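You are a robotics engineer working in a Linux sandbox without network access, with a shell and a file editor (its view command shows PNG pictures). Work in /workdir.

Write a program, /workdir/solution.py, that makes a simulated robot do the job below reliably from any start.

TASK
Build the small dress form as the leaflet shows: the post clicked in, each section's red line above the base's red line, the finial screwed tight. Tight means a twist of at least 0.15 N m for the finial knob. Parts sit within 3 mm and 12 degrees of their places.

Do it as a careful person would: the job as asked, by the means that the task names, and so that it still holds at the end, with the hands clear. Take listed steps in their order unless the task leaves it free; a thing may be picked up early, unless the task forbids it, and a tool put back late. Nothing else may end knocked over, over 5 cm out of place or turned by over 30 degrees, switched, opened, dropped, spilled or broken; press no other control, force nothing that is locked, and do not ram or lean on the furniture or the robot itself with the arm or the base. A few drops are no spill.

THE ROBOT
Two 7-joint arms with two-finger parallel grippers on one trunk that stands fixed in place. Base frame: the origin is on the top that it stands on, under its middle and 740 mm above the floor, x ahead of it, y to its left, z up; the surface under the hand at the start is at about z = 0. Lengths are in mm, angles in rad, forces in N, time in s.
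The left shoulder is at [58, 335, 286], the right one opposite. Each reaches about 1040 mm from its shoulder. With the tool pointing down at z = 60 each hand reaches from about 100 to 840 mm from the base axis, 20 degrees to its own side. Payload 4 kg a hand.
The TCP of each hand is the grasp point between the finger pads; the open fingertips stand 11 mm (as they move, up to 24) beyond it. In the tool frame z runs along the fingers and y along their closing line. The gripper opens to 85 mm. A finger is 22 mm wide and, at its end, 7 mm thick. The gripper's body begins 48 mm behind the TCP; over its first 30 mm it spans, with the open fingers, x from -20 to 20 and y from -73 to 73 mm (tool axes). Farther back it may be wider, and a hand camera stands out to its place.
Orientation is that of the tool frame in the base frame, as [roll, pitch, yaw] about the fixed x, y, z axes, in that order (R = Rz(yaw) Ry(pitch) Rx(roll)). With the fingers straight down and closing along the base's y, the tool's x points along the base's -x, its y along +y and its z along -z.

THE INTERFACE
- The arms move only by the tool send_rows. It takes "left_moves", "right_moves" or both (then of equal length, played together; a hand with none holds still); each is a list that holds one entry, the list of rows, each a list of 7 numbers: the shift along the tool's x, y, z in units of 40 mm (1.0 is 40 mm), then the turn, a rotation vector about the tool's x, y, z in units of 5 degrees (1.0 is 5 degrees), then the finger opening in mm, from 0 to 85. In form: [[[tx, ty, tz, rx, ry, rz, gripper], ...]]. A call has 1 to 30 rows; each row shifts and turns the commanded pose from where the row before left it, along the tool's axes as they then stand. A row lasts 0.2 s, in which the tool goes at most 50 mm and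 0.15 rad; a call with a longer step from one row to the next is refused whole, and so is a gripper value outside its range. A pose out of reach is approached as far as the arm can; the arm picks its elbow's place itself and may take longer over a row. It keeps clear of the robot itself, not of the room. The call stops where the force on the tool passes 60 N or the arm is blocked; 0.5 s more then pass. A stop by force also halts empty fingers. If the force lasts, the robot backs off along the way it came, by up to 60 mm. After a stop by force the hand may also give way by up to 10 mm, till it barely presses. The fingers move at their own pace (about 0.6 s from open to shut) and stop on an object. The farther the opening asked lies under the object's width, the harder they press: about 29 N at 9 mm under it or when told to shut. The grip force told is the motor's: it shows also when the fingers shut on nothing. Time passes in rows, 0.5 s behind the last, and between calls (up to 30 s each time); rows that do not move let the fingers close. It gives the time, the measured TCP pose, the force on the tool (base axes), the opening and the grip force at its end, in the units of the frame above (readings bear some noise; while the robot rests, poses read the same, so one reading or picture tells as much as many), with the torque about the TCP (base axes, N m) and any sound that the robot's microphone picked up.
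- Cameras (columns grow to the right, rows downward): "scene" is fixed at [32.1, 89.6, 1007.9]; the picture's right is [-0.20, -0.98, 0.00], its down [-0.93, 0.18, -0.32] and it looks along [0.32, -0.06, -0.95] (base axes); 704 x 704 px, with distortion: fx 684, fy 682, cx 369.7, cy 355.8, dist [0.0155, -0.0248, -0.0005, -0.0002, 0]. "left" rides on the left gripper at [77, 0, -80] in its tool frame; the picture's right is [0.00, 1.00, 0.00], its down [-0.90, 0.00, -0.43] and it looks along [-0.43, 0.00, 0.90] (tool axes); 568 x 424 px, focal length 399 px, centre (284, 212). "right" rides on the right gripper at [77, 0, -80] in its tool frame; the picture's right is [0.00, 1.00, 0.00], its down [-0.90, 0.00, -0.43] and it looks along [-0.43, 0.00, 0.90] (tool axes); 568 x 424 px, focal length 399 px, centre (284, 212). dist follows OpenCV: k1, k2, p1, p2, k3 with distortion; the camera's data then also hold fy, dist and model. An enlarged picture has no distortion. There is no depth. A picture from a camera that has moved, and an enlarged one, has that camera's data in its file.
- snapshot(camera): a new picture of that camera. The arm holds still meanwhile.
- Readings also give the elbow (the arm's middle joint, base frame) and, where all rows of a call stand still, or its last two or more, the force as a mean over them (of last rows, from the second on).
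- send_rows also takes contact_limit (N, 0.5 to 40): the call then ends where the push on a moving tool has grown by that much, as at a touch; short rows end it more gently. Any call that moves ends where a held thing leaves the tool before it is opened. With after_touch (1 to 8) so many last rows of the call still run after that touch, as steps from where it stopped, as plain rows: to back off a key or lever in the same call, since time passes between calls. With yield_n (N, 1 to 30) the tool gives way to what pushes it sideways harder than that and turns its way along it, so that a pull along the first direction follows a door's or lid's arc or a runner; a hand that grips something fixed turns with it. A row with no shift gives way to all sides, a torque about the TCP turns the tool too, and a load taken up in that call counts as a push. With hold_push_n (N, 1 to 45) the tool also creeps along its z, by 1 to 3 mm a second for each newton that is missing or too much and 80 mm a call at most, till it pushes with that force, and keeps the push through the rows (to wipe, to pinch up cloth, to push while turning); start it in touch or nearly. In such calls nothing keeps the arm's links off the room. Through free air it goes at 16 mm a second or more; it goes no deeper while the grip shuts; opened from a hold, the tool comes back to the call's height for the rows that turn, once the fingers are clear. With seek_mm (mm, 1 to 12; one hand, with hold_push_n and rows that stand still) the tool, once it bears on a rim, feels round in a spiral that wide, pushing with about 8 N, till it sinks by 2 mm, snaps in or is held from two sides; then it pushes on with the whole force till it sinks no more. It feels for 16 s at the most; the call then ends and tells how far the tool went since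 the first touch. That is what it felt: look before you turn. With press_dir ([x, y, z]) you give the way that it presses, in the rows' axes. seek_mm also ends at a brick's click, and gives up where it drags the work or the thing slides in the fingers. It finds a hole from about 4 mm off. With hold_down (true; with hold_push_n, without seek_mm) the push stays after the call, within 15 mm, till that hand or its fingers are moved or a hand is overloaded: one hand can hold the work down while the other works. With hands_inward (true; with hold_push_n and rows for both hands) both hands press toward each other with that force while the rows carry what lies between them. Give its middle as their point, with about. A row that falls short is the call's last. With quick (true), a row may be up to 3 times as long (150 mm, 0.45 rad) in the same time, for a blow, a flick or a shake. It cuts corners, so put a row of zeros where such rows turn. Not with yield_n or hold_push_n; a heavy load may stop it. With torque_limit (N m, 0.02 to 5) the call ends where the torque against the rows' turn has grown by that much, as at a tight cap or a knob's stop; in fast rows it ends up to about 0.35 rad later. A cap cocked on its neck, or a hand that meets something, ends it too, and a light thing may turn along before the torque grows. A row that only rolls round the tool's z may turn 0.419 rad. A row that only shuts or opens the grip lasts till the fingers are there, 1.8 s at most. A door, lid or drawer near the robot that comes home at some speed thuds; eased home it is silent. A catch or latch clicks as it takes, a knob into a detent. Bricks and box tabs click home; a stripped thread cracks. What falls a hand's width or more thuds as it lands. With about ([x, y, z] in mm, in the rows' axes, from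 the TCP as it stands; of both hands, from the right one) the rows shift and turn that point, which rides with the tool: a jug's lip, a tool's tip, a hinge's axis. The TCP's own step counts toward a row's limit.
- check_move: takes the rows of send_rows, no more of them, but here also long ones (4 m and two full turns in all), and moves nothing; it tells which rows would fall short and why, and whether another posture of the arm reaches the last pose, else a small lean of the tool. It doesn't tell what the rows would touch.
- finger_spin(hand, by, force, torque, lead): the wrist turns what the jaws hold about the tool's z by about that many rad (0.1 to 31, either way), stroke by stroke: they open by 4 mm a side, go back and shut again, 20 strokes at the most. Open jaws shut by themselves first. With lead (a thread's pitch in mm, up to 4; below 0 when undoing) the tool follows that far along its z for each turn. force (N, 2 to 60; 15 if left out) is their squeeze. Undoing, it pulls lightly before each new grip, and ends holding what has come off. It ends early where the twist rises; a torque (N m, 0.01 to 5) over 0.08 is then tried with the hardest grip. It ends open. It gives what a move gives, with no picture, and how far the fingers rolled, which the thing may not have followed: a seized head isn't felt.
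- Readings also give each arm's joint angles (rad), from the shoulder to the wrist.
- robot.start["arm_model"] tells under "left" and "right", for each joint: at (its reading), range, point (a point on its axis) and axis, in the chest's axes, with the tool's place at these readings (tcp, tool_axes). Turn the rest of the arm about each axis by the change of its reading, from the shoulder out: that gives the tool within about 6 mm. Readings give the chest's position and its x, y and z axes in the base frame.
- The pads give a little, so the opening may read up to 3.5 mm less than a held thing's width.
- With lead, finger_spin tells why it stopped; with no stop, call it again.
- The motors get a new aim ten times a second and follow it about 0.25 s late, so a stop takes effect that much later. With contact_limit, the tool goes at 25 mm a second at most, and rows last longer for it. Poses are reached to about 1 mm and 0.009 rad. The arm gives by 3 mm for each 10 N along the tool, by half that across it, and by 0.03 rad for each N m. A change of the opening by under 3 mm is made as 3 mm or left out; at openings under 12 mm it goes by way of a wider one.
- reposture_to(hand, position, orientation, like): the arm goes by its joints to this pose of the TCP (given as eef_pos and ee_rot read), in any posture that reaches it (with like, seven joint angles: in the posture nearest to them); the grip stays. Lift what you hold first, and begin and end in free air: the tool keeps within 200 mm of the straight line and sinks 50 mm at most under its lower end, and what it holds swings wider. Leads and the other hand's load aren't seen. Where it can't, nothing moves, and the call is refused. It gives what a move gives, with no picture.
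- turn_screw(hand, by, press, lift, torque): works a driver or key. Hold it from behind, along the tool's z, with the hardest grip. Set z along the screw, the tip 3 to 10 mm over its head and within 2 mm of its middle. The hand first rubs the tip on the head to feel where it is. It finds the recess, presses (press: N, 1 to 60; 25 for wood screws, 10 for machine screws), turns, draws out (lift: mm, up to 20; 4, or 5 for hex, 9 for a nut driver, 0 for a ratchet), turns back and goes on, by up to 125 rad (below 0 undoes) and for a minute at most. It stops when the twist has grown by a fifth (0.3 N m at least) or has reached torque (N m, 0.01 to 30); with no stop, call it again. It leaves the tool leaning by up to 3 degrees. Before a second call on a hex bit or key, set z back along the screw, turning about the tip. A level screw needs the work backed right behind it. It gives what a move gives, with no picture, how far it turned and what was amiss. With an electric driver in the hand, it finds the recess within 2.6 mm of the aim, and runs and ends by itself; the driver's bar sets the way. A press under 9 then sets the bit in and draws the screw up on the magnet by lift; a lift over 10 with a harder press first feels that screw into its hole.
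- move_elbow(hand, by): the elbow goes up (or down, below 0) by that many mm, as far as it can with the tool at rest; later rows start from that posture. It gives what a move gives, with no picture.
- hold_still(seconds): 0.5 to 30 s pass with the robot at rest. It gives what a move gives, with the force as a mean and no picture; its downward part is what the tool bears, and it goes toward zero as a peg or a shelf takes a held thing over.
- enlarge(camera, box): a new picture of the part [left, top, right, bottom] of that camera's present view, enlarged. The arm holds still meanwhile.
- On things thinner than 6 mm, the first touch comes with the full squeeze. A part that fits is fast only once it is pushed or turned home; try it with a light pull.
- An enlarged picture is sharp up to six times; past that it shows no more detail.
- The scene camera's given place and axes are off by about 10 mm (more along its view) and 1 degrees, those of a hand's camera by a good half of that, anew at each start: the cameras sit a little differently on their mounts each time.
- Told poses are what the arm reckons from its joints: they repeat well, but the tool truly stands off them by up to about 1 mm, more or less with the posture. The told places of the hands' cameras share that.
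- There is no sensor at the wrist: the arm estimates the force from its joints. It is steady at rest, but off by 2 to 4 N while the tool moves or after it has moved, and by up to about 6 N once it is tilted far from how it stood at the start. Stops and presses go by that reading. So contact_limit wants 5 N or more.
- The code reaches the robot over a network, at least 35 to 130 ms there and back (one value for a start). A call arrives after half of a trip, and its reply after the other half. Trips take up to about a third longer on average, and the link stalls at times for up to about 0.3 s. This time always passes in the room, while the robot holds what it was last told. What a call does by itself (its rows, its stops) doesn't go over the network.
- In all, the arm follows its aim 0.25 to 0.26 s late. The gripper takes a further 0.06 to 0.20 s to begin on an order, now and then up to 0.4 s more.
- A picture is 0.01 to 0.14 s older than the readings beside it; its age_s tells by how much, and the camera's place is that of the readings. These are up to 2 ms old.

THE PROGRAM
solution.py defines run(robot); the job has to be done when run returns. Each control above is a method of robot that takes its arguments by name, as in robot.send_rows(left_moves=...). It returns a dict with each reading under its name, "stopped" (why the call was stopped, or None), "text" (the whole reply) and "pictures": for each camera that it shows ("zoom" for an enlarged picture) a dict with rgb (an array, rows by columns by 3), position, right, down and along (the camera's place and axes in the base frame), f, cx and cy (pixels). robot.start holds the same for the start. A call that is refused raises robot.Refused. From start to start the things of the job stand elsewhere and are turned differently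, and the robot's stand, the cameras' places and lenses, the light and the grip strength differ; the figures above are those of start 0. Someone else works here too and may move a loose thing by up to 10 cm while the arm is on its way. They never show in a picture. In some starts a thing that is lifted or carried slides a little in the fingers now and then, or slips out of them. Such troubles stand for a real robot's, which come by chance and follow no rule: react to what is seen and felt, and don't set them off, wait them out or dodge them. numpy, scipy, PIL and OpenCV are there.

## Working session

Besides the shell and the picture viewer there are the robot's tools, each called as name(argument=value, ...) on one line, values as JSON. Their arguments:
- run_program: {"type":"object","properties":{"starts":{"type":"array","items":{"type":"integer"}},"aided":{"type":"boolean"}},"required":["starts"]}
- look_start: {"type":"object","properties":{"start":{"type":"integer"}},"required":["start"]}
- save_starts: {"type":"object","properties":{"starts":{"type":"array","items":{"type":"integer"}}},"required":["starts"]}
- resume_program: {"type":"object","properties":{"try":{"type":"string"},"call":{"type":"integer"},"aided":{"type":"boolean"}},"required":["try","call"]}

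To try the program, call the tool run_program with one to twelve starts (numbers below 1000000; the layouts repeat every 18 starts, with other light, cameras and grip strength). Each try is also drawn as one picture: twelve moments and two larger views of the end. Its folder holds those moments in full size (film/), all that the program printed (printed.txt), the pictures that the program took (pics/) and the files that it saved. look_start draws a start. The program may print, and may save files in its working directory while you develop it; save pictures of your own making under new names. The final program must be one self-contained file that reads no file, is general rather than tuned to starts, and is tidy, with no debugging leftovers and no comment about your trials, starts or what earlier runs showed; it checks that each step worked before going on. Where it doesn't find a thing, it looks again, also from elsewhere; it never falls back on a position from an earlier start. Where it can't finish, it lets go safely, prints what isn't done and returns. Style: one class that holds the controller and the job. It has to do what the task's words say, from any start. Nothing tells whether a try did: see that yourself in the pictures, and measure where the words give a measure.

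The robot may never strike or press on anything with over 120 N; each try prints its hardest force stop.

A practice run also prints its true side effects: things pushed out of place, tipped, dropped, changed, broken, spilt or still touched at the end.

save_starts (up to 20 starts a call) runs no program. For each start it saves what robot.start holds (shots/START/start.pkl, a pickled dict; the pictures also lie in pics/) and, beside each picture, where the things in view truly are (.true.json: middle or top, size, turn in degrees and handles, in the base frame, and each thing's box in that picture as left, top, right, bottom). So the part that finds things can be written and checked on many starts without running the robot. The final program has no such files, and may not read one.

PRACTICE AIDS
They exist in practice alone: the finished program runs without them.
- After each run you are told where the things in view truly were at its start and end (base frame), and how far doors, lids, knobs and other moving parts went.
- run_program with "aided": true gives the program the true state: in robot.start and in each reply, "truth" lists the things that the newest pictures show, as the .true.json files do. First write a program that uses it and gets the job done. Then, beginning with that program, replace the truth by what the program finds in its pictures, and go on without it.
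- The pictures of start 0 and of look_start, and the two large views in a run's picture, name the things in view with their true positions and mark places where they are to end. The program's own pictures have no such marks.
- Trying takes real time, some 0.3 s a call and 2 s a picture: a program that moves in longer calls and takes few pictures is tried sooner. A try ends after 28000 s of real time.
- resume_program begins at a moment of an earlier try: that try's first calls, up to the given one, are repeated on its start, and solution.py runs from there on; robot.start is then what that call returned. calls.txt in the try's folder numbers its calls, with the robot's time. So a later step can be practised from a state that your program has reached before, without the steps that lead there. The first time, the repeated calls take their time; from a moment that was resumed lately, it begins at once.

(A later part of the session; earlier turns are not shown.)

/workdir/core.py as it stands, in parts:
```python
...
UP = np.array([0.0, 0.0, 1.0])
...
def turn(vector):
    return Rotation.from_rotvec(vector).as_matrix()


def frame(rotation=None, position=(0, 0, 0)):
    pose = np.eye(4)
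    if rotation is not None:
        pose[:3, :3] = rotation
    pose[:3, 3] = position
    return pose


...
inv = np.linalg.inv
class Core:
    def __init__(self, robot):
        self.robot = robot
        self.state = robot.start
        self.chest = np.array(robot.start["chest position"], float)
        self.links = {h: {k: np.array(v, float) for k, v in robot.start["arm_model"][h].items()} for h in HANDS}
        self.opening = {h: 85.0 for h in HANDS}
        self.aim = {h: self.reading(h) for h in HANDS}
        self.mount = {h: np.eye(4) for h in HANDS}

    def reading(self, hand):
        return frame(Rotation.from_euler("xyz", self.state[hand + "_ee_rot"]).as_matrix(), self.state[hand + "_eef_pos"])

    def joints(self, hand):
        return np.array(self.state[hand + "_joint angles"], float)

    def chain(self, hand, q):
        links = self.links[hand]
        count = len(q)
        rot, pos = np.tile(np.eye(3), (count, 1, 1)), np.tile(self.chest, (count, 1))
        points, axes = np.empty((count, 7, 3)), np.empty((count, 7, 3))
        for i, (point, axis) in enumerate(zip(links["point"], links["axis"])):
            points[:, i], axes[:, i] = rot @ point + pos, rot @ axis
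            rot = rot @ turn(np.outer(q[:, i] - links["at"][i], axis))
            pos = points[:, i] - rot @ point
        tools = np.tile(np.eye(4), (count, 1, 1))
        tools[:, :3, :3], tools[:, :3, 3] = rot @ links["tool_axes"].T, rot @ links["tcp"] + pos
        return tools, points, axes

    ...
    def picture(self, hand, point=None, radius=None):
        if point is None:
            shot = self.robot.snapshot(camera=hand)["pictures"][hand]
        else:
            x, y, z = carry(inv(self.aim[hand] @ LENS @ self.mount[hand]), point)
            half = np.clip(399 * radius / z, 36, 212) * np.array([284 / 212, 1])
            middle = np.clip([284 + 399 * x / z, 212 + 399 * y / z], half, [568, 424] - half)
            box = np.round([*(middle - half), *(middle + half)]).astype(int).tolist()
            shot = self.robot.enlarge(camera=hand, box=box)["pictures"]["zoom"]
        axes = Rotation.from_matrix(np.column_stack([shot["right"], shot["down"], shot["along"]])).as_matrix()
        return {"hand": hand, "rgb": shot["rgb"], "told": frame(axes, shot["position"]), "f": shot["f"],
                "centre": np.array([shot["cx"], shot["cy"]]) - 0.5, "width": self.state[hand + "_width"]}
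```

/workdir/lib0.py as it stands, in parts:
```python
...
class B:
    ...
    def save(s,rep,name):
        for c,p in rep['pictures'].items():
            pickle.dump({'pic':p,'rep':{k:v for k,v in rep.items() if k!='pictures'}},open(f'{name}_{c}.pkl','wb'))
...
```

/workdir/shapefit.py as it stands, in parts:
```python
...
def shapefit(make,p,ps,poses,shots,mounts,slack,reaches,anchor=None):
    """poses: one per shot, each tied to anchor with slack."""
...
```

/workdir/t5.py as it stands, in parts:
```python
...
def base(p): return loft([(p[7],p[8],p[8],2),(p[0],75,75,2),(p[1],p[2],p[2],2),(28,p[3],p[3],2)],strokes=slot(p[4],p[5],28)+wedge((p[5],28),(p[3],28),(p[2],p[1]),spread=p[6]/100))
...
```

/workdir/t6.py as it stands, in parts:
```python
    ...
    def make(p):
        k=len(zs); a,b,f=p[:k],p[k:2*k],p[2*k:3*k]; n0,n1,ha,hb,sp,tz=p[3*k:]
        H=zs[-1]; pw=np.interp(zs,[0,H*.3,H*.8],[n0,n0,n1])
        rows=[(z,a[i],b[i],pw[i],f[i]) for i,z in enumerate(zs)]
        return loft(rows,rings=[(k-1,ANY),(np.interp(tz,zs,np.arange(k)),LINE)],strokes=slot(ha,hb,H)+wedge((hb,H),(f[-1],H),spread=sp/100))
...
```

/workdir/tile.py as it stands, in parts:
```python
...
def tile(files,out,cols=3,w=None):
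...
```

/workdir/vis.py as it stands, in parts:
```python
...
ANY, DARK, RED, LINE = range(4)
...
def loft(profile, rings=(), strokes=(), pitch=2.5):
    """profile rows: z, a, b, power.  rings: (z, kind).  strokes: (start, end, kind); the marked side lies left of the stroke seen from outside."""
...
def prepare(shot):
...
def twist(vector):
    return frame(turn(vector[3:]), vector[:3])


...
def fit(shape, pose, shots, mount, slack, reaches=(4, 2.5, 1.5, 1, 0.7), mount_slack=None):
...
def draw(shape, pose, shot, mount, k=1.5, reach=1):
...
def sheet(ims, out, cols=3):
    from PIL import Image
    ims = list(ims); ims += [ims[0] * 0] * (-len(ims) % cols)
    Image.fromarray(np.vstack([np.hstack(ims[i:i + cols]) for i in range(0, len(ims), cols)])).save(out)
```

```bash
cd /workdir && cat > t8.py <<'E'
from shapefit import *
D,T=pickle.load(open('runs/007_start2/data.pkl','rb'))
for v in D.values():
    for s in v: prepare(s)
M=twist(np.array([.847,.522,1.41,.019,.004,.008]))
def ring(r,z,kind,n=12):
    a=np.linspace(0,2*np.pi,n+1); P=np.column_stack([r*np.cos(a),r*np.sin(a),a*0+z]); 
    return np.column_stack([P,-np.sin(a),np.cos(a),0*a,0*a+kind])[:-1]
def rev(rows): return [(z,r,r,2) for z,r in rows]
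def loft2(rows,rings,extra):
    s=loft(rows,rings=rings or [(0,ANY)]); s['marks']=np.vstack([s['marks'] if rings else np.zeros((0,7)),*extra]); return s
def finial(p): return loft2(rev([(0,p[0]),(p[1],p[0]),(p[2],p[3]),(p[4],p[3]),(p[4]+.01,p[5]),(p[6],p[7]),(p[8],p[9]),(34,p[10])]),[(0,ANY),(3,ANY)],[ring(p[11],0,DARK,24)])
ims=[]
def job(make,p,ps,P,S,slack):
    p=np.array(p,float)
    P,_,sc=fit(make(p),P,S,M,slack,(6,4,3,2,1.5)); print(P,sc)
    p,Ps=shapefit(make,p,ps,[P]*len(S),S,[M]*len(S),[.3,.3,.3,.003,.003,.005],(3,2,2,1.5,1.5,1,1,1))
    ims.extend(draw(make(p),Ps[i],S[i],M,1) for i in range(len(S)))
t=T['finial knob']; print(t)
for flip in (0,180):
  R=turn(UP*np.radians(t['yaw']+90+flip))@turn([np.radians(87),0,0])
  job(finial,[11,3,5,9,12,9.5,15.5,13.5,27,13.5,4,2.7],[.5]*12,frame(R,np.array(t['centre'])-R[:,2]*17),D['finial'],[2,2,2,.1,.1,.001])
sheet(ims,'v/a.png',4)
E
python3 t8.py
```

```text
{'name': 'finial knob', 'centre': [272.0, -297.0, 22.0], 'size': [27.0, 27.0, 34.0], 'yaw': -18.0, 'tilt': 93, 'foot_top_z': [8.0, 37.0]}
[[   0.312    0.052    0.949  256.291]
 [   0.95    -0.017   -0.312 -290.19 ]
 [  -0.       0.998   -0.055   23.835]
 [   0.       0.       0.       1.   ]] 0.5901210620802466
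3 0.881 0.207 [10.855  2.965  4.946  8.978 12.145  9.433 15.518 13.338 26.799 13.073  3.89   2.312]
2 0.85 0.126 [10.895  3.035  4.946  8.945 12.189  9.386 15.434 13.394 26.8   13.126  3.928  2.57 ]
2 0.853 0.13 [10.895  3.029  4.914  8.929 12.2    9.405 15.412 13.386 26.795 13.126  3.933  2.504]
1.5 0.837 0.11 [10.89   3.047  4.931  8.903 12.204  9.347 15.384 13.369 26.791 13.113  3.927  2.592]
1.5 0.838 0.111 [10.889  3.049  4.889  8.899 12.21   9.369 15.381 13.368 26.784 13.119  3.93   2.594]
1 0.814 0.096 [10.885  3.097  4.895  8.925 12.221  9.347 15.336 13.347 26.828 13.089  3.929  2.582]
1 0.813 0.096 [10.883  3.097  4.898  8.935 12.221  9.353 15.319 13.346 26.842 13.084  3.929  2.574]
1 0.814 0.096 [10.882  3.09   4.888  8.938 12.214  9.332 15.313 13.343 26.837 13.087  3.927  2.566]
[[  -0.336   -0.009   -0.942  283.634]
 [  -0.942    0.004    0.336 -300.277]
 [   0.001    1.      -0.01    22.36 ]
 [   0.       0.       0.       1.   ]] 0.21485642211698133
3 0.353 0.474 [11.076  3.024  4.974  8.994 12.342  9.555 15.364 13.47  26.938 13.248  3.843  2.692]
2 0.305 0.303 [11.013  2.985  4.936  9.015 12.362  9.591 15.359 13.496 27.025 13.402  3.855  2.692]
2 0.311 0.303 [11.021  3.005  4.986  9.003 12.385  9.638 15.386 13.492 27.087 13.429  3.837  2.691]
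1.5 0.279 0.241 [10.991  2.993  4.945  8.961 12.383  9.666 15.378 13.519 27.158 13.501  3.797  2.693]
1.5 0.276 0.244 [10.999  2.985  4.917  8.94  12.418  9.678 15.413 13.506 27.164 13.478  3.828  2.695]
1 0.267 0.173 [10.922  3.019  4.995  8.971 12.414  9.656 15.491 13.502 27.196 13.557  3.806  2.697]
1 0.276 0.173 [10.895  2.929  5.021  8.955 12.47   9.674 15.483 13.498 27.192 13.561  3.808  2.697]
1 0.273 0.175 [10.909  3.04   4.907  8.763 12.455  9.669 15.476 13.505 27.178 13.559  3.817  2.696]
```

View /workdir/v/a.png

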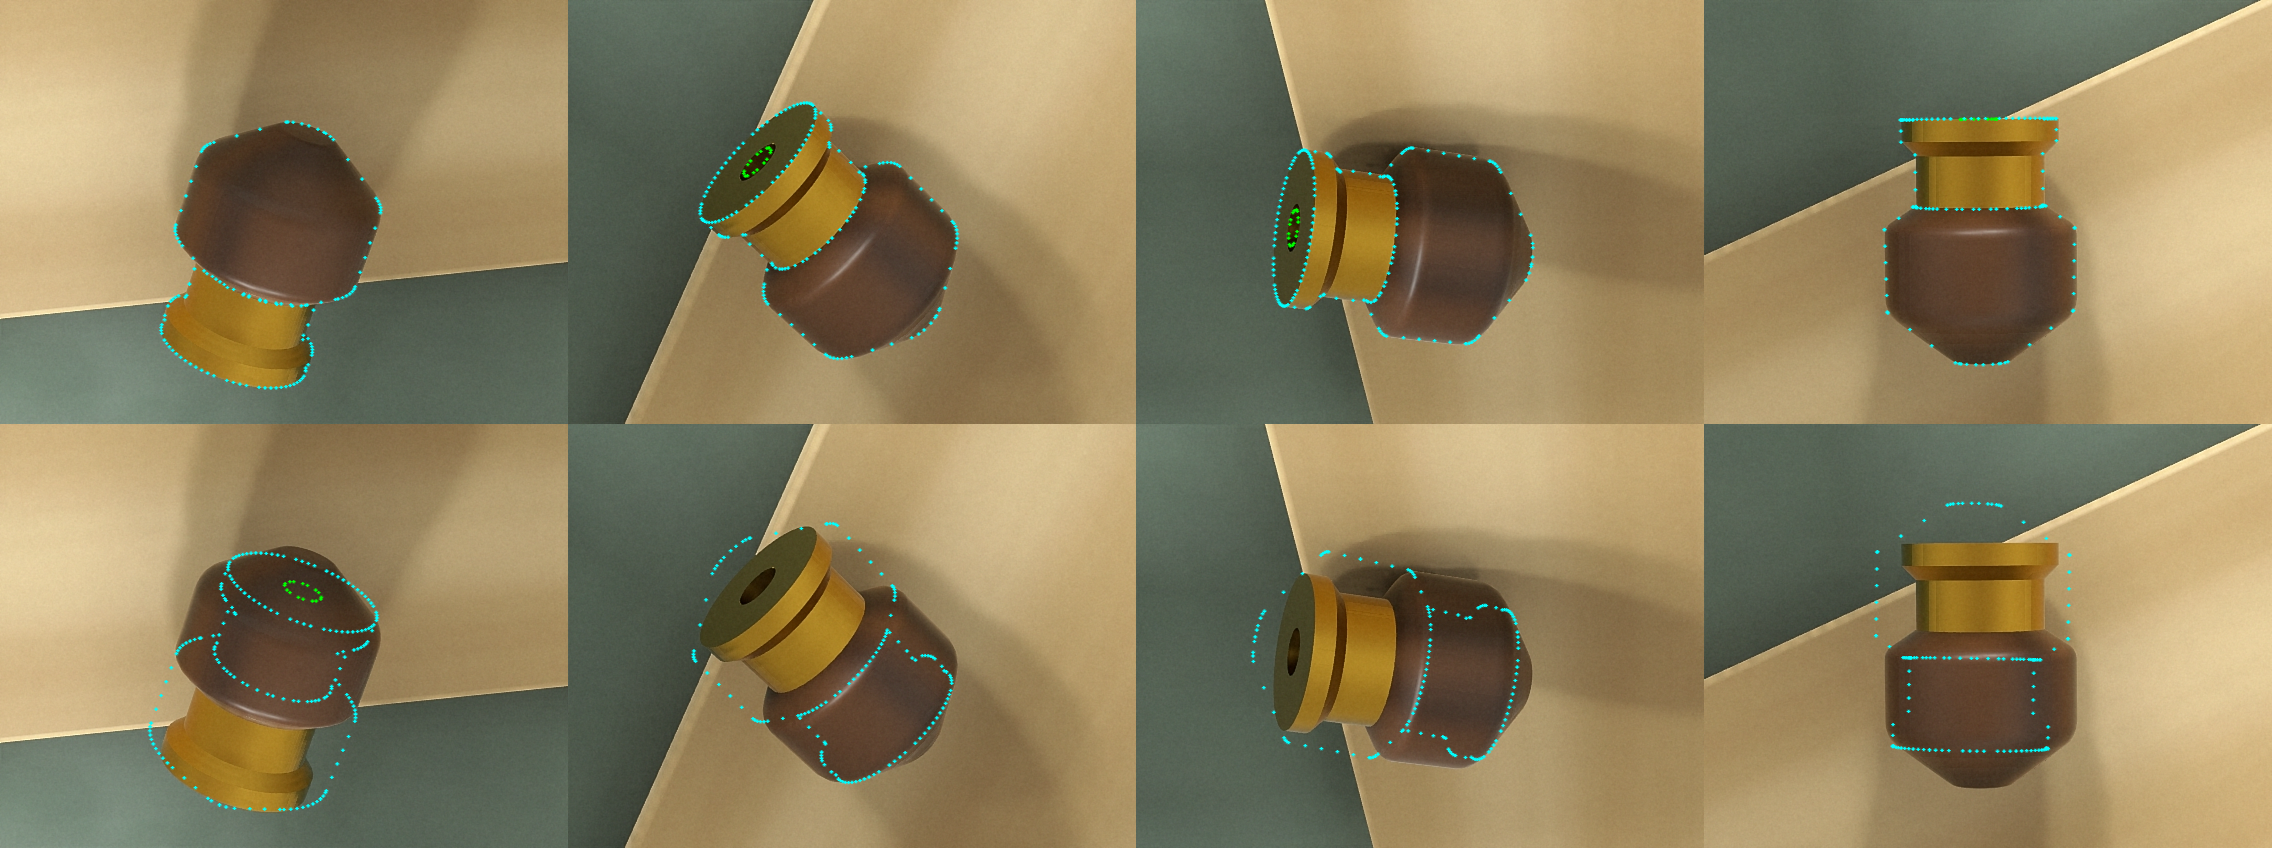

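```bash
cd /workdir && cat > a_geo.py <<'E'
"""Builds the small dress form: the post, four sections, the neck disc and the finial."""
import functools
import itertools
from types import SimpleNamespace

import cv2
import numpy as np
from numpy.linalg import inv, norm
from scipy import ndimage
from scipy.optimize import least_squares
from scipy.spatial import cKDTree
from scipy.spatial.transform import Rotation

HANDS = ("left", "right")
SIDE = {"left": 1, "right": -1}
UP = np.array([0.0, 0.0, 1.0])
LENS = np.array([[0.0, -0.90275, -0.43018, 76.9],
                 [1.0, 0.0, 0.0, 0.0],
                 [0.0, -0.43018, 0.90275, -80.6],
                 [0.0, 0.0, 0.0, 1.0]])
ANY, DARK, RED, LINE = range(4)
SPOKES = 72


def unit(vector):
    return vector / np.maximum(norm(vector, axis=-1, keepdims=True), 1e-9)


def turn(vector):
    return Rotation.from_rotvec(vector).as_matrix()


def frame(rotation=np.eye(3), at=(0, 0, 0)):
    pose = np.eye(4)
    pose[:3, :3], pose[:3, 3] = rotation, at
    return pose


def spun(degrees, axis=UP):
    return frame(turn(np.radians(degrees) * np.asarray(axis)))


def lift(height):
    return frame(at=UP * height)


def twist(vector):
    return frame(turn(vector[3:]), vector[:3])


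def untwist(pose):
    return np.concatenate([pose[:3, 3], Rotation.from_matrix(pose[:3, :3]).as_rotvec()])


def carry(poses, points):
    return np.asarray(points, float) @ np.swapaxes(poses[..., :3, :3], -1, -2) + (
        poses[..., None, :3, 3] if poses.ndim > 2 else poses[:3, 3])


def leaning(yaw, lean=0.0, at=(0, 0, 0)):
    """Tool pose with the camera toward `yaw`; a positive lean raises the camera over the fingers."""
    return frame(at=at) @ spun(yaw) @ spun(180, (1, 0, 0)) @ spun(lean, (0, 1, 0))


def tip_reach(width):
    return np.interp(width, [0, 14, 30, 50, 70, 85], [24, 24, 23.3, 21, 16.5, 11])


def slot(a, b, z):
    corners = np.array([(a, b, z), (-a, b, z), (-a, -b, z), (a, -b, z)])[::1 if z else -1]
    return [(corners[i - 1], corners[i], DARK) for i in range(4)]


def bore(radius, z):
    angles = np.linspace(0, 2 * np.pi, 13)[::1 if z else -1]
    corners = np.column_stack([radius * np.cos(angles), radius * np.sin(angles), 0 * angles + z])
    return [(start, end, DARK) for start, end in zip(corners, corners[1:])]


def wedge(spread, *stations):
    """Both borders of the red line, which runs along -y through the stations (radius, z)."""
    left, right = (np.array([(side * r * spread, -r, z) for r, z in stations]) for side in (-1, 1))
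    return [(a, b, RED) for a, b in (*zip(left, left[1:]), *zip(right[1:], right))]


def loft(profile, rings=(), strokes=()):
    """A body from rows (z, half length, half depth behind, half depth in front, squareness) and its marks."""
    profile = np.array([row if len(row) > 2 else (row[0], *[row[1]] * 3, 2) for row in profile], float)
    z, a, back, front, power = profile.T[..., None]
    angles = np.linspace(0, 2 * np.pi, SPOKES + 1)
    radii = (np.abs(np.cos(angles) / a) ** power
             + np.abs(np.sin(angles) / np.where(angles > np.pi, front, back)) ** power) ** (-1 / power)
    loops = np.dstack([radii * np.cos(angles), radii * np.sin(angles), radii * 0 + z])

    def around(loop):
        return np.vstack([loop[1:], loop[1]]) - np.vstack([loop[-2], loop[:-1]])

    points, normals, marks = [], [], []
    hull = [loops[0] * [1e-3, 1e-3, 1], *loops, loops[-1] * [1e-3, 1e-3, 1]]
    for low, high in zip(hull, hull[1:]):
        for share in np.linspace(0, 1, 2 + int(abs(high[0, 2] - low[0, 2]) / 2.5)):
            points.append(low + share * (high - low))
            normals.append(unit(np.cross(around(points[-1]), high - low)))
    levels = z[:, 0] + 1e-6 * np.arange(len(z))
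    for level, kind in rings:
        loop = np.apply_along_axis(lambda column: np.interp(level, levels, column), 0, loops)
        marks.append(np.column_stack([loop, unit(around(loop)), np.full(SPOKES + 1, kind)])[:-1])
    for start, end, kind in strokes:
        count = int(np.clip(norm(end - start), 2, 8) + norm(end - start) / 3)
        marks.append(np.column_stack([start + np.outer(np.linspace(0.15, 0.85, count), end - start),
                                      np.tile([*unit(end - start), kind], (count, 1))]))
    skin = np.vstack([*points, *(loops[i] * [s, s, 1] for i in (0, -1) for s in (0.3, 0.55, 0.8))])
    return SimpleNamespace(points=np.array(points), normals=np.array(normals), marks=np.vstack(marks), levels=levels,
                           radii=radii, height=z[-1, 0], skin=thinned(skin, 4.0))


def thinned(points, pitch):
    return points[np.unique(np.round(points / pitch), axis=0, return_index=True)[1]]


def section(tape, spread, *profile):
    top, front = profile[-1][0], profile[-1][3]
    return loft([(*row, 2.0 if row[1] < 20 else 2.38) for row in profile], [(top, ANY), (0, ANY), (tape, LINE)],
                slot(7.5, 4.5, top) + slot(7.5, 4.5, 0) + wedge(spread, (4.5, top), (front, top)))


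BAR = (6.8, 3.85, 3.85, 12)
SHAPES = {
    "base": loft([(1.2, 73.8), (10, 75), (12.7, 73.4), (28, 22)], (),
                 slot(7.15, 4.15, 28) + wedge(0.0695, (4.15, 28), (22, 28), (73.4, 12.7))),
    "post": loft([(0, *BAR), (34, *BAR), (34, 8.1), (40.2, 14), (43.8, 14), (43.8, *BAR), (223.2, *BAR),
                  (223.2, 2.9), (243, 2.9), (244, 2.1)], [(0, ANY), (43.7, ANY), (223.1, ANY)]),
    "hip": section(18, 0.145, (0, 42.3, 26.4, 25), (7.5, 43.6, 28.2, 26.1), (15, 44, 28.8, 26.2),
                   (22.5, 43.8, 28.7, 26.1), (30, 42.7, 27.9, 25.5), (37.5, 41.1, 26.1, 25.5), (45, 38.3, 24.3, 24.5)),
    "waist": section(22, 0.145, (0, 39, 25, 24.8), (7.5, 36.4, 23.4, 24), (15, 33.9, 21.2, 22.5),
                     (22.5, 32.3, 20.4, 21.5), (30, 33.4, 20.6, 21.7), (37.5, 34.7, 21.5, 22.8), (45, 34, 22, 23)),
    "bust": section(22.7, 0.145, (0, 33.5, 21.8, 24), (7, 35.6, 22.9, 26.9), (14, 36.9, 23.4, 28),
                    (21, 37.9, 24.1, 30.5), (28, 38.8, 24.4, 29.6), (35, 39.6, 24.8, 26.2), (42, 39.2, 24.5, 24.9)),
    "shoulder": section(38.7, 0.08, (0, 39.7, 24.6, 25.6), (6, 42.3, 24.3, 24.1), (12, 45, 21.8, 20.6),
                        (18, 44.6, 19.7, 18), (24, 35.5, 17.2, 15.7), (30, 21.5, 15.4, 14.3), (35, 15.3, 14.1, 12.7),
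                        (40, 13.9, 13.6, 12.7), (48, 13.5, 13, 12.5)),
    "disc": loft([(0, 15), (1, 16), (9, 16), (10, 15)], (), bore(3.5, 10) + bore(3.5, 0)),
    "finial": loft([(0, 10.9), (3.1, 10.9), (4.9, 8.95), (12.2, 8.95), (15.3, 13.35), (26.8, 13.1), (34, 3.9)],
                   [(0, ANY), (12.2, ANY)], bore(2.6, 0)),
}
SECTIONS = ("hip", "waist", "bust", "shoulder")
ROUND = np.array([spun(angle) for angle in range(0, 360, 15)])
SYMMETRY = {"post": ROUND[::12], "disc": ROUND, "finial": ROUND, **{name: ROUND[:1] for name in SECTIONS}}


@functools.cache
def hand_balls(width):
    """The hand as balls (x, y, z, radius with margin) in the tool frame; the pads come first."""
    half, tip = width / 2, tip_reach(width)
    balls = [(x, side * (half + 4), z, 4) for side in (-1, 1) for x in (-7.5, 0, 7.5) for z in tip - np.arange(4, 38, 8)]
    for side, x, share in itertools.product((-1, 1), (-10, 10), np.linspace(0, 1, 4)):
        balls.append((x, side * np.interp(share, (0, 1), (half + 20, 62)), np.interp(share, (0, 1), (tip - 46, -75)), 13))
        balls.append((x, side * np.interp(share, (0, 1), (half + 12, 8)), np.interp(share, (0, 1), (tip - 40, -60)), 12))
    balls += [(0, y, -85, 27) for y in (-18, 18)] + [(0, 0, z, 42) for z in (-115, -150)]
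    balls += [(-47, y, z, 17) for y in (-9, 9) for z in (-96, -114)] + [(85, 0, -105, 28), (58, 0, -128, 24)]
    balls += [(62, y, -156, 30) for y in (-32, 0, 32)] + [(0, 0, z, 56) for z in range(-190, -320, -30)]
    return np.array(balls, float)


def ball_points(balls):
    index = np.arange(60) + 0.5
    z = index / 30 - 1
    spread = np.column_stack([np.sqrt(1 - z * z) * np.cos(2.4 * index), np.sqrt(1 - z * z) * np.sin(2.4 * index), z])
    return (balls[:, None, :3] + balls[:, None, 3:] * spread).reshape(-1, 3)


STAND = ball_points(np.vstack([np.linspace((-19, 0, 110, 22), (-190, 0, 950, 22), 40),
                               np.linspace((-40, 0, 105, 25), (50, 0, 105, 25), 5),
                               np.linspace((0, 0, 0, 55), (0, 0, 60, 50), 3),
                               *(np.linspace((60, y, 0, 55), (60, y, 290, 50), 10) for y in (-330, 330))]))
GRID = np.array([-100.0, -900.0])
CELL = 2.0
GRID_SHAPE = (500, 900)


@functools.cache
def grips(name):
    """Ways to hold a part: tool pose in the part's frame, width, opening on the way in, and a cost."""
    if name == "post":
        ways = [(90, lean, (0, 0, z), 13, 14, 0.6 * (lean > 0) + 0.5 * (z > 100) + abs(abs(lean) - 45) / 40)
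                for z in (80, 160) for lean in (-75, -65, -55, -45, -35, 55, 65, 75, 85)]
    elif name == "finial":
        ways = [(0, 0, (0, 0, 21), 15, 26.5, 0)] + [(0, lean, (0, 0, 21), 18, 26.5, abs(abs(lean) - 45) / 30)
                                                  for lean in (-45, -35, 35, 45, 55, 65)]
    elif name == "disc":
        ways = [(0, 0, (0, 0, 5), 21, 32, 0)]
    elif name == "shoulder":
        ways = [(yaw, 0, (0, 0, 42), 18, 26, 0) for yaw in range(0, 360, 30)]
    else:
        width = {"hip": 55, "waist": 47, "bust": 55}[name]
        ways = [(yaw, lean, np.array([np.cos(np.radians(yaw)), 0, 0]) * -np.sign(lean) * offset + UP * 29, 0, width,
                 abs(lean) / 100 + offset / 15)
                for yaw in (0, 180) for lean in (0, -20, 20, -30, -38, -45, 45, 52, 60) for offset in (0, 8, 16)
                if lean or not offset]
    tree, found = cKDTree(SHAPES[name].skin), []
    for yaw, lean, contact, depth, width, cost in ways:
        pose, balls = leaning(yaw, lean, contact) @ lift(-depth), hand_balls(width)[30:]
        if (tree.query(carry(pose, balls[:, :3]))[0] > balls[:, 3] - 2).all():
            found.append(SimpleNamespace(pose=pose, width=width, gape=min(85, width + 26), cost=cost))
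    return found

E
cat > b_vis.py <<'E'

def inside(shape, points):
    row = np.interp(points[..., 2], shape.levels, np.arange(len(shape.levels)))
    spoke = np.arctan2(points[..., 1], points[..., 0]) % (2 * np.pi) * SPOKES / (2 * np.pi)
    radius = ndimage.map_coordinates(shape.radii, [row, spoke], order=1, mode="nearest")
    return ((np.hypot(points[..., 0], points[..., 1]) < radius - 0.25)
            & (points[..., 2] > shape.levels[0] + 0.1) & (points[..., 2] < shape.height - 0.1))


def outline(shape, eye):
    """The edges that show from `eye`: their points, their normals across the line of sight, and their kinds."""
    facing = ((eye - shape.points) * shape.normals).sum(-1)
    rim = []
    for a, b in ((np.s_[:-1], np.s_[1:]), (np.s_[:, :-1], np.s_[:, 1:])):
        flips = facing[a] * facing[b] < 0
        share = (facing[a][flips] / (facing[a][flips] - facing[b][flips]))[:, None]
        rim.append(np.hstack([v[a][flips] * (1 - share) + v[b][flips] * share for v in (shape.points, shape.normals)]))
    rim, marks = np.vstack(rim), shape.marks
    rim = rim[np.hypot(rim[:, 0], rim[:, 1]) > 0.5]
    points = np.vstack([marks[:, :3], rim[:, :3]])
    sight = unit(eye - points)
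    across = unit(np.vstack([np.cross(marks[:, 3:6], sight[:len(marks)]), rim[:, 3:]]))
    kinds = np.concatenate([marks[:, 6], np.full(len(rim), ANY)]).astype(int)
    keep = np.unique(np.round(points / 1.2) @ [1, 1e3, 1e6], return_index=True)[1]
    keep = keep[~inside(shape, points[keep, None] + sight[keep, None] * np.geomspace(0.8, 90, 16)[:, None]).any(1)]
    return points[keep], across[keep], kinds[keep]


def pixels(shot, local):
    return shot.centre + shot.f * local[..., :2] / local[..., 2:]


def unmasked(shot, mount):
    """Where the picture is not hidden by the hand's own fingers."""
    mask = np.ones(shot.rgb.shape[:2], np.uint8)
    half, tip = shot.width / 2, tip_reach(shot.width)
    for box in (((-12, 12), (half - 0.5, half + 15), (tip - 45, tip + 1.5)),
                ((-20, 20), (half - 1, half + 35), (-60, tip - 38))):
        for side in (-1, 1):
            corners = carry(inv(LENS @ mount), np.array(list(itertools.product(*box))) * [1, side, 1])
            cv2.fillConvexPoly(mask, cv2.convexHull(pixels(shot, corners).round().astype(np.int32)), 0)
    return mask


def tones(shot, blur):
    """Brightness, redness and yellowness of a picture."""
    if blur not in shot.cache:
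        rgb = shot.rgb.astype(np.float32)
        rgb *= 110 / np.percentile(rgb[::4, ::4].mean(2), 70)
        total = rgb.sum(2) + 30
        planes = [np.log(total + 30), 3 * (rgb[..., 0] - rgb[..., 1]) / total, 3 * (rgb[..., 1] - rgb[..., 2]) / total]
        shot.cache[blur] = cv2.GaussianBlur(np.dstack(planes).astype(np.float32), (0, 0), blur)
    return shot.cache[blur]


def match(shape, pose, shot, mount, reach):
    """For each edge point of the shape: how far across it (mm) the picture's edges lie, and how clear they are."""
    to_camera = inv(shot.told @ mount) @ pose
    points, across, kinds = outline(shape, inv(to_camera)[:3, 3])
    local = carry(to_camera, points)
    uv = pixels(shot, local)
    seen = (local[:, 2] > 20) & (ndimage.map_coordinates(unmasked(shot, mount), uv.T[::-1], order=0) > 0)
    if seen.sum() < 10:
        return None
    points, across, kinds, local, uv = (values[seen] for values in (points, across, kinds, local, uv))
    normal = (across @ to_camera[:3, :3].T)[:, :2]
    flat, scale = unit(normal), shot.f / local[:, 2] / norm(normal, axis=1)
    step = max(0.5, round(reach * np.median(scale) / 6) / 2)
    offsets = np.arange(-14, 15) * step
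    where = (uv[:, None] + flat[:, None] * offsets[:, None]).astype(np.float32)
    along = (flat[:, None, ::-1] * [2, -2] * max(step, 1)).astype(np.float32)
    line = np.mean([cv2.remap(tones(shot, max(1.0, 0.8 * step)), where + k * along, None, cv2.INTER_LINEAR,
                              borderMode=cv2.BORDER_REPLICATE) for k in (-1, 0, 1)], 0)
    slope = (line[:, 2:] - line[:, :-2]) * max(1, 1 / step)
    bend = np.diff(line[..., 0], 2) * max(1, 1 / step) ** 2
    answer = np.choose(kinds[:, None], [norm(slope * [0.6, 2, 2], axis=2), slope[..., 0] * 0.6, -slope[..., 1], bend])
    before, here, after = answer[:, :-2], np.maximum(answer[:, 1:-1], 0), answer[:, 2:]
    peak = (here > before) & (here >= after)
    fine = np.where(peak, (before - after) / (2 * np.minimum(before + after - 2 * here, -1e-9)), 0)
    clear = peak * here ** 2 / (here ** 2 + 0.06 ** 2) * np.sqrt(here / answer.max(1, keepdims=True).clip(1e-6))
    return np.hstack([across, np.cross(points, across)]), (offsets[2:-2] + fine * step) / scale[:, None], clear


def fit(shape, pose, shots, mounts, slack, reaches):
    """Moves the shape onto the pictures' edges. `slack` is the doubt in mm and degrees; the score runs from 0 to 1."""
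    start, stiff = pose, 1 / (np.array(slack, float) * np.repeat([1, np.pi / 180], 3)) ** 2
    for reach in reaches:
        found = [m for m in (match(shape, pose, shot, mounts[shot.hand], reach) for shot in shots) if m]
        if not found:
            return pose, 0.0
        jacobian, gaps, clear = map(np.vstack, zip(*found))
        drift, change = untwist(inv(start) @ pose), np.zeros(6)
        for width in reach * np.array([0.7, 0.5, 0.35, 0.25, 0.2, 0.2]):
            miss = gaps - (jacobian @ change)[:, None]
            like = clear * np.exp(-0.5 * (miss / width) ** 2)
            weight, miss = like.max(1), miss[np.arange(len(miss)), like.argmax(1)]
            scaled = jacobian.T * weight / (3 * width) ** 2
            change += np.linalg.solve(scaled @ jacobian + np.diag(stiff), scaled @ miss - stiff * (drift + change))
        pose = pose @ twist(change)
    return pose, weight.mean()

E
cat > c_arm.py <<'E'

class DressFormBuilder:
    """Drives both arms, finds the parts with the hand cameras and stacks them on the base."""

    def __init__(self, robot):
        self.robot = robot
        self.state = robot.start
        self.chest = np.array(robot.start["chest position"], float)
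        self.links = {hand: {key: np.array(value, float) for key, value in robot.start["arm_model"][hand].items()}
                      for hand in HANDS}
        self.aim = {hand: self.reading(hand) for hand in HANDS}
        self.opening = {hand: 85.0 for hand in HANDS}
        self.mounts = {hand: np.eye(4) for hand in HANDS}
        self.floor = np.zeros(GRID_SHAPE)
        self.room = np.zeros((0, 3))
        self.poses = {}
        self.built = []
        self.held = None

    # Kinematics and clearance

    def reading(self, hand):
        return frame(Rotation.from_euler("xyz", self.state[hand + "_ee_rot"]).as_matrix(), self.state[hand + "_eef_pos"])

    def joints(self, hand):
        return np.array(self.state[hand + "_joint angles"], float)

    def chain(self, hand, q):
        """Tool poses, joint points and joint axes for rows of joint angles."""
        links = self.links[hand]
        rotation, shift = np.tile(np.eye(3), (len(q), 1, 1)), np.tile(self.chest, (len(q), 1))
        points, axes = np.empty((2, len(q), 7, 3))
        for i, (point, axis) in enumerate(zip(links["point"], unit(links["axis"]))):
            points[:, i], axes[:, i] = rotation @ point + shift, rotation @ axis
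            angle, cross = (q[:, i] - links["at"][i])[:, None, None], np.cross(np.eye(3), axis)
            rotation = rotation @ (np.eye(3) + np.sin(angle) * cross + (1 - np.cos(angle)) * (cross @ cross))
            shift = points[:, i] - rotation @ point
        tools = np.tile(np.eye(4), (len(q), 1, 1))
        tools[:, :3, :3], tools[:, :3, 3] = rotation @ links["tool_axes"].T, rotation @ links["tcp"] + shift
        return tools, points, axes

    def solve(self, hand, q, goals, steps, afresh=False):
        """Joint angles for each goal, with the elbow high and the joints off their ends, and which of them fit."""
        low, high = self.links[hand]["range"].T
        for left in range(steps, -1, -1):
            tools, points, axes = self.chain(hand, q)
            turns = Rotation.from_matrix(goals[:, :3, :3] @ tools[:, :3, :3].transpose(0, 2, 1)).as_rotvec()
            miss = np.hstack([(goals[:, :3, 3] - tools[:, :3, 3]) / 400, turns])
            if not left:
                return q, norm(miss, axis=1) < 0.01
            jacobian = np.concatenate([np.cross(axes, tools[:, None, :3, 3] - points) / 400, axes], 2)
            ease = -0.8 * np.clip((2 * q - low - high) / (high - low), -1, 1) ** 7
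            ease[:, :3] += np.cross(axes[:, :3], points[:, 3:4] - points[:, :3])[..., 2] / 1500
            ease *= afresh and left > 2
            rest = miss[..., None] - jacobian.transpose(0, 2, 1) @ ease[..., None]
            move = ease + (jacobian @ np.linalg.solve(jacobian.transpose(0, 2, 1) @ jacobian + 1e-3 * np.eye(6), rest))[..., 0]
            q = q + move / np.maximum(1, np.abs(move).max(1, keepdims=True) / 0.6)
            if afresh:
                q[:, ::2] = (q[:, ::2] + np.pi) % (2 * np.pi) - np.pi
                q[:, 1::2] = np.clip(q[:, 1::2], low[1::2], high[1::2])

    def obstacles(self, hand, skip=None):
        """Everything that this hand has to keep off, as a search tree."""
        other = HANDS[hand == "left"]
        points = self.chain(other, self.joints(other)[None])[1][0]
        balls = hand_balls(85)[30::2]
        arm = [np.linspace((*points[i], 50), (*points[i + 2], 50), 9) for i in (1, 3)]
        arm.append(np.column_stack([carry(self.aim[other], balls[:, :3]), balls[:, 3]]))
        parts = [carry(pose, SHAPES[name].skin) for name, pose in self.poses.items() if name != skip]
        return cKDTree(np.vstack([STAND, self.room, ball_points(np.vstack(arm)), *parts]))

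    def hand_gap(self, tree, tools, balls):
        """How far the balls, carried by each tool pose, stay from things; negative where they touch the ground."""
        centres = carry(tools, balls[:, :3])
        gap = np.minimum(tree.query(centres, distance_upper_bound=100)[0], 100) - balls[:, 3]
        cells = np.moveaxis((centres[..., :2] - GRID) / CELL, -1, 0)
        over = centres[..., 2] - balls[:, 3] - ndimage.map_coordinates(self.floor, cells, order=0)
        return np.where(over < 1, np.minimum(gap, over - 1), gap).min(-1)

    def arm_gap(self, hand, tree, q):
        """How far the arm's links stay from things and its hand from its own upper arm."""
        tools, points, _ = self.chain(hand, q)
        shoulder, elbow, wrist = points[:, 1], points[:, 3], points[:, 5]
        upper = np.linspace(shoulder, elbow, 8, axis=1)
        links = np.hstack([upper[:, 4:], np.linspace(elbow, wrist, 6, axis=1)])
        gap = np.minimum(tree.query(links, distance_upper_bound=120)[0], links[..., 2]).min(1) - 62
        own = carry(tools, [(0, 0, 0), (0, 0, -80), (70, 0, -120), (0, 0, -190)])
        return np.minimum(gap, norm(own[:, :, None] - upper[:, None], axis=3).min((1, 2)) - 110)

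    def reach(self, hand, tree, routes):
        """For each route of tool poses: what it costs the arm to follow it, and the posture to begin in."""
        low, high = self.links[hand]["range"].T
        seeds = np.array([(-0.6 * SIDE[hand] - swivel, 0.5, swivel, 1.8, roll, pitch, 0)
                          for swivel in (-1, 0, 1) for roll in (-1, 1) for pitch in (-1, 1)] + [self.joints(hand)])
        goals = np.repeat(routes, len(seeds), 0)
        first, fits = self.solve(hand, np.tile(seeds, (len(routes), 1)), goals[:, 0], 22, afresh=True)
        live, q, cost = np.arange(len(first)), first, np.zeros(len(first))
        for i in range(routes.shape[1]):
            if i:
                q, fits = self.solve(hand, q, goals[live, i], 5)
            margin, gap = np.minimum(q - low, high - q), self.arm_gap(hand, tree, q)
            strain = (12 * (np.maximum(0.4 - margin, 0) ** 2).sum(1) + 4 * np.maximum(0.4 - np.abs(q[:, 5]), 0)
                      + np.maximum(30 - gap, 0) / 20 + np.maximum(550 - self.chain(hand, q)[1][:, 3, 2], 0) / 150)
            good = fits & (margin.min(1) > 0.05) & (gap > 0)
            cost[live] = np.where(good, np.maximum(cost[live], strain), np.inf)
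            live, q = live[good], q[good]
            if not len(live):
                break
        cost = (cost + 0.06 * np.abs(first - self.joints(hand)).sum(1)).reshape(len(routes), -1)
        return cost.min(1), first.reshape(len(routes), -1, 7)[np.arange(len(routes)), cost.argmin(1)]

    def rate(self, hand, tree, routes, widths):
        """Like `reach`, but the hand, at each of the widths, also has to pass clear of things."""
        routes = np.array(routes)
        dense = np.concatenate([routes[:, :1], *np.linspace(routes[:, :-1], routes[:, 1:], 5)[1:]], 1)
        gap = np.min([self.hand_gap(tree, dense, hand_balls(round(width))) for width in widths], 0).min(1)
        cost, q, clear = np.full(len(routes), np.inf), np.zeros((len(routes), 7)), gap > 0
        if clear.any():
            cost[clear], q[clear] = self.reach(hand, tree, routes[clear])
        return cost + 2 * (np.maximum(12 - gap, 0) / 12) ** 2, q

    # Motion

    def note(self, reply):
        self.state = reply
        for hand in HANDS:
            gap = untwist(inv(self.aim[hand]) @ self.reading(hand))
            if norm(gap[:3]) > 2.5 or norm(gap[3:]) > 0.025:
                self.aim[hand] = self.reading(hand)
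        return reply

    def send(self, hand, rows, **options):
        return self.note(self.robot.send_rows(**{hand + "_moves": [rows]}, **options))

    def rest(self, hand, rows=1, **options):
        return self.send(hand, [[0, 0, 0, 0, 0, 0, self.opening[hand]]] * rows, **options)

    def jaws(self, hand, opening):
        self.opening[hand] = float(opening)
        return self.rest(hand)[hand + "_width"]

    def glide(self, hand, goal, stride=30.0, **options):
        """Moves the tool in a straight line; tells whether it got there."""
        way = untwist(inv(self.aim[hand]) @ goal)
        count = int(np.ceil(max(norm(way[:3]) / stride, norm(way[3:]) / 0.12, 1)))
        rows = [[*(turn(-way[3:] * i / count) @ way[:3] / count / 40), *np.degrees(way[3:]) / count / 5,
                 self.opening[hand]] for i in range(count)]
        for i in range(0, count, 30):
            stopped = self.send(hand, np.array(rows[i:i + 30]).tolist(), **options)["stopped"]
            if stopped:
                self.aim[hand] = self.reading(hand)
                return False
        if norm(self.reading(hand)[:3, 3] - goal[:3, 3]) > 4:
            return False
        self.aim[hand] = goal
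        return True

    def load_balls(self, hand):
        balls = hand_balls(round(self.state[hand + "_width"]))
        if self.held and self.held.hand == hand:
            load = carry(self.held.pose, thinned(SHAPES[self.held.name].skin, 14.0))
            balls = np.vstack([balls, np.column_stack([load, np.full(len(load), 4.0)])])
        return balls

    def find_way(self, hand, goal):
        """Postures to pass through, joint by joint, so that arm, hand and load stay clear."""
        tree, balls, start = self.obstacles(hand), self.load_balls(hand), self.joints(hand)
        low, high = self.links[hand]["range"].T

        def gap(q):
            tools = self.chain(hand, q)[0]
            ground = (carry(tools, balls[:, :3])[..., 2] - balls[:, 3]).min(1) - 9
            return np.min([self.hand_gap(tree, tools, balls), self.arm_gap(hand, tree, q), ground], 0)

        def clear(a, b):
            q = np.linspace(a, b, 3 + int(np.abs(b - a).sum() / 0.06))
            need = np.minimum(25, np.min([room - 3 + 12 * np.abs(q - end).sum(1) for end, room in ends], 0))
            return all((gap(q[part]) > need[part]).all() for part in (np.s_[2::6], np.s_[:]) if len(q[part]))

        def raised(q):
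            goals = np.array([lift(height) @ self.chain(hand, q[None])[0][0] for height in (40, 100, 170, 260)])
            higher, fits = self.solve(hand, np.tile(q, (len(goals), 1)), goals, 8)
            return [[]] + [[up] for up in higher[fits] if (low < up).all() and (up < high).all() and clear(q, up)]

        ends = list(zip((start, goal), gap(np.array([start, goal]))))
        if clear(start, goal):
            return [start, goal]
        rng = np.random.default_rng(0)
        ways = []
        for outs, ins in itertools.product(raised(start), raised(goal)):
            a, b = (outs or [start])[0], (ins or [goal])[0]
            vias = np.clip((a + b) / 2 + rng.normal(size=(40, 7)) * np.linspace(0.1, 0.9, 40)[:, None], low + 0.1, high - 0.1)
            ways += [[start, *outs, *via, *ins, goal] for via in [[], *vias[gap(vias) > 30, None]]]
        ways.sort(key=lambda way: np.abs(np.diff(way, axis=0)).sum() + 0.3 * len(way))
        return next((way for way in ways if all(map(clear, way, way[1:]))), None)

    def swing(self, hand, a, b, goal=None):
        """Goes by the joints from posture `a` to `b`, in parts short enough for the tool to keep a tame course."""
        tools = self.chain(hand, np.linspace(a, b, 9))[0]
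        places = tools[:, :3, 3]
        tame = (norm(places - np.linspace(places[0], places[-1], 9), axis=1).max() < 70
                and places[:, 2].min() > places[[0, -1], 2].min() - 25 and np.abs(b - a).max() < 1.7)
        pose = tools[-1] if goal is None else goal
        if tame:
            try:
                reply = self.robot.reposture_to(hand=hand, position=pose[:3, 3].tolist(), like=b.tolist(),
                                                orientation=Rotation.from_matrix(pose[:3, :3]).as_euler("xyz").tolist())
                self.aim[hand] = pose
                return not self.note(reply)["stopped"] and np.abs(self.joints(hand) - b).max() < 0.6
            except self.robot.Refused:
                if np.abs(b - a).max() < 0.3:
                    return False
        return self.swing(hand, a, (a + b) / 2) and self.swing(hand, (a + b) / 2, b, goal)

    def travel(self, hand, goal, q=None):
        """Takes the tool through free air to a pose; tells whether it got there."""
        if q is None:
            (cost,), (q,) = self.rate(hand, self.obstacles(hand), [[goal]], [self.state[hand + "_width"]])
            if np.isinf(cost):
                return False
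        way = self.find_way(hand, q)
        return bool(way) and all(self.swing(hand, a, b, goal if b is q else None) for a, b in zip(way, way[1:]))

    def picture(self, hand, point=None, radius=None):
        """A picture by the hand's camera, enlarged round `point` if one is given."""
        if point is None:
            shot = self.robot.snapshot(camera=hand)["pictures"][hand]
        else:
            x, y, z = carry(inv(self.aim[hand] @ LENS @ self.mounts[hand]), point)
            size = np.array([284.0, 212.0])
            half = size * np.clip(399 * radius / max(z, 1) / 212, 1 / 6, 1)
            middle = np.clip(size + 399 * np.array([x, y]) / max(z, 1), half, 2 * size - half)
            box = np.round([*(middle - half), *(middle + half)]).astype(int).tolist()
            shot = self.robot.enlarge(camera=hand, box=box)["pictures"]["zoom"]
        axes = Rotation.from_matrix(np.column_stack([shot["right"], shot["down"], shot["along"]])).as_matrix()
        told = frame(axes, shot["position"])
        self.aim[hand] = told @ inv(LENS)
        return SimpleNamespace(hand=hand, rgb=shot["rgb"], told=told, f=shot["f"], cache={},
                               centre=np.array([shot["cx"], shot["cy"]]) - 0.5, width=self.state[hand + "_width"])
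E
cat > tw.py <<'E'

import pickle, time
np.set_printoptions(precision=2,suppress=True,linewidth=200)
NAMES={'dress form base':'base','form post':'post','neck disc':'disc','finial knob':'finial',**{n+' section':n for n in SECTIONS}}
def true_pose(name,t):
    R=spun(t['yaw'])
    if name=='post' and t['tilt']>45: R=R@spun(90,(1,0,0))
    if name=='finial' and t['tilt']>45: R=R@spun(t['tilt'],(0,1,0))
    return frame(at=t['centre'])@R@lift(-SHAPES[name].height/2)
def true_world(b,T):
    b.poses={NAMES[n]:true_pose(NAMES[n],t) for n,t in T.items() if n in NAMES}
    xy=np.moveaxis(np.indices(GRID_SHAPE),0,-1)*CELL+GRID; room=[]
    for n,t in T.items():
        if 'board' in n:
            l=(xy-t['centre'][:2])@spun(t['yaw'])[:2,:2]; b.floor[(np.abs(l)<np.array(t['size'][:2])/2+4).all(-1)]=9
        if 'leaflet' in n:
            u,s=np.meshgrid(np.linspace(-210,210,43),np.linspace(0,1,30)); 
            room.append(carry(frame(at=[*t['centre'][:2],0])@spun(t['yaw']),np.column_stack([u.ravel(),-96.5+135*s.ravel(),265*s.ravel()])))
            y,z=np.meshgrid(np.arange(-900,900,20),np.arange(0,1000,20)); room.append(np.column_stack([y.ravel()*0+t['centre'][0]+93,y.ravel(),z.ravel()]))
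        if 'shorts' in n:
            c=np.array(t['corners'],float); u,v=[a.ravel()[:,None] for a in np.meshgrid(*[np.linspace(0,1,20)]*2)]
            p=(c[0]*(1-u)+c[1]*u)*(1-v)+(c[3]*(1-u)+c[2]*u)*v
            room+=[p*[1,1,0]+UP*z for z in (20,60,100)]
    x,z=np.meshgrid(np.arange(-100,900,20),np.arange(0,1000,20)); room.append(np.column_stack([x.ravel(),x.ravel()*0+T['post parts board']['centre'][1]-445,z.ravel()]))
    b.room=np.vstack(room)
def brief(b,h,tag=''):
    r=b.state
    t=[l for l in r['text'].split('\n') if not any(l.startswith(k) for k in('chest','left_','right_','time_s','left joints','right joints'))]
    print(' ',tag,'t',r['time_s'],h,r[h+'_eef_pos'],'F',r[h+'_force'],'M',r[h+'_moment'],'w',r[h+'_width'],r[h+'_finger_force'],'q',r[h+'_joint angles'],'|',r['stopped'],'|',t)
def draw(shape,pose,shot,mount,k=1.0):
    im=cv2.resize(np.ascontiguousarray(shot.rgb),None,fx=k,fy=k,interpolation=cv2.INTER_CUBIC)
    tc=inv(shot.told@mount)@pose; P,_,K=outline(shape,inv(tc)[:3,3]); L=carry(tc,P)
    for uv,kind in zip(pixels(shot,L[L[:,2]>20]),K[L[:,2]>20]):
        if np.abs(uv).max()<3000: cv2.circle(im,tuple(int(round(x*16)) for x in (uv+.5)*k-.5),14,[(0,255,255),(0,255,0),(255,255,0),(255,0,255)][kind],-1,cv2.LINE_AA,4)
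    return im
def sheet(ims,out,cols=3):
    from PIL import Image
    ims=[cv2.resize(i,(ims[0].shape[1],ims[0].shape[0])) for i in ims]; ims+=[ims[0]*0]*(-len(ims)%cols)
    Image.fromarray(np.vstack([np.hstack(ims[i:i+cols]) for i in range(0,len(ims),cols)])).save(out)
E
cat > f1.py <<'E'
import json,glob
class Fake:
    def __init__(s,n): s.start=pickle.load(open(f'shots/{n}/start.pkl','rb'))
def load(n):
    T={}
    for f in glob.glob(f'shots/{n}/pics/*.true.json'):
        for t in json.load(open(f))['things']: T[t['name']]=t
    b=DressFormBuilder(Fake(n)); true_world(b,T)
    for h in HANDS:
        g=leaning(-120*SIDE[h],0,(250,480*SIDE[h],420)); c,q=b.reach(h,cKDTree(STAND),g[None,None]); b.state=dict(b.state); b.state[h+'_joint angles']=q[0]; b.aim[h]=g
    return b,T
def desc(g):
    p=g.pose; yaw=np.degrees(np.arctan2(p[0,1],-p[1,1])); R=(spun(-yaw)@p); return f'y{yaw:.0f} L{np.degrees(np.arctan2(R[0,2],-R[2,2])):.0f} {p[0,3]:.0f},{p[2,3]:.0f}'
if __name__=='__main__':
  for n in SHAPES:
    if n!='base': print(n,[desc(g) for g in grips(n)])
  for n in range(18):
    b,T=load(n); B=b.poses['base']; print(n,B[:2,3],T['dress form base']['yaw']); t0=time.time()
    z=4
    for name in ('post',*SECTIONS,'disc','finial'):
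        seat=B@lift(z); out=[]
        for h in HANDS:
            tree=b.obstacles(h,name); G=grips(name); S=SYMMETRY[name]
            rise=40 if name=='post' else 248+15-z
            routes=[[lift(rise)@seat@s@g.pose,lift(rise/2)@seat@s@g.pose,seat@s@g.pose,seat@s@g.pose@lift(-70)] for g in G for s in S]
            c,q=b.rate(h,tree,routes,[G[0].width,G[0].gape]); c=c.reshape(len(G),-1).min(1)+[g.cost for g in G]
            if name=='post' and name in b.poses:
                P=b.poses[name]; routes=[[P@s@g.pose@lift(-70),P@s@g.pose,lift(60)@P@s@g.pose] for g in G for s in S]
                c+=b.rate(h,tree,routes,[G[0].width,G[0].gape])[0].reshape(len(G),-1).min(1)
            i=c.argmin(); out.append(f'{h[0]} {c[i]:.1f} {desc(G[i])} n{np.isfinite(c).sum()}')
        print('   ',name,out)
        b.poses[name]=seat; z+=43.8 if name=='post' else SHAPES[name].height
    print(time.time()-t0)
E
cat a_geo.py b_vis.py c_arm.py tw.py f1.py > off.py && python3 off.py
```

```text
post ['y90 L-75 0,83', 'y90 L-65 0,85', 'y90 L-55 0,87', 'y90 L-45 0,89', 'y90 L-35 0,91', 'y90 L55 -0,87', 'y90 L65 -0,85', 'y90 L75 -0,83', 'y90 L85 -0,81', 'y90 L-75 0,163', 'y90 L-65 0,165', 'y90 L-55 0,167', 'y90 L-45 0,169', 'y90 L-35 0,171', 'y90 L55 -0,167', 'y90 L65 -0,165', 'y90 L75 -0,163', 'y90 L85 -0,161']
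hip ['y0 L0 0,29', 'y0 L-20 0,29', 'y0 L-20 8,29', 'y0 L-20 16,29', 'y0 L20 0,29', 'y0 L20 -8,29', 'y0 L20 -16,29', 'y0 L-30 0,29', 'y0 L-30 8,29', 'y0 L-30 16,29', 'y0 L-38 0,29', 'y0 L-38 8,29', 'y0 L-38 16,29', 'y0 L-45 0,29', 'y0 L-45 8,29', 'y0 L-45 16,29', 'y0 L45 0,29', 'y0 L45 -8,29', 'y0 L45 -16,29', 'y0 L52 -8,29', 'y0 L52 -16,29', 'y0 L60 -8,29', 'y0 L60 -16,29', 'y180 L0 0,29', 'y180 L-20 0,29', 'y180 L-20 -8,29', 'y180 L-20 -16,29', 'y180 L20 0,29', 'y180 L20 8,29', 'y180 L20 16,29', 'y180 L-30 0,29', 'y180 L-30 -8,29', 'y180 L-30 -16,29', 'y180 L-38 0,29', 'y180 L-38 -8,29', 'y180 L-38 -16,29', 'y180 L-45 0,29', 'y180 L-45 -8,29', 'y180 L-45 -16,29', 'y180 L45 0,29', 'y180 L45 8,29', 'y180 L45 16,29', 'y180 L52 8,29', 'y180 L52 16,29', 'y180 L60 8,29', 'y180 L60 16,29']
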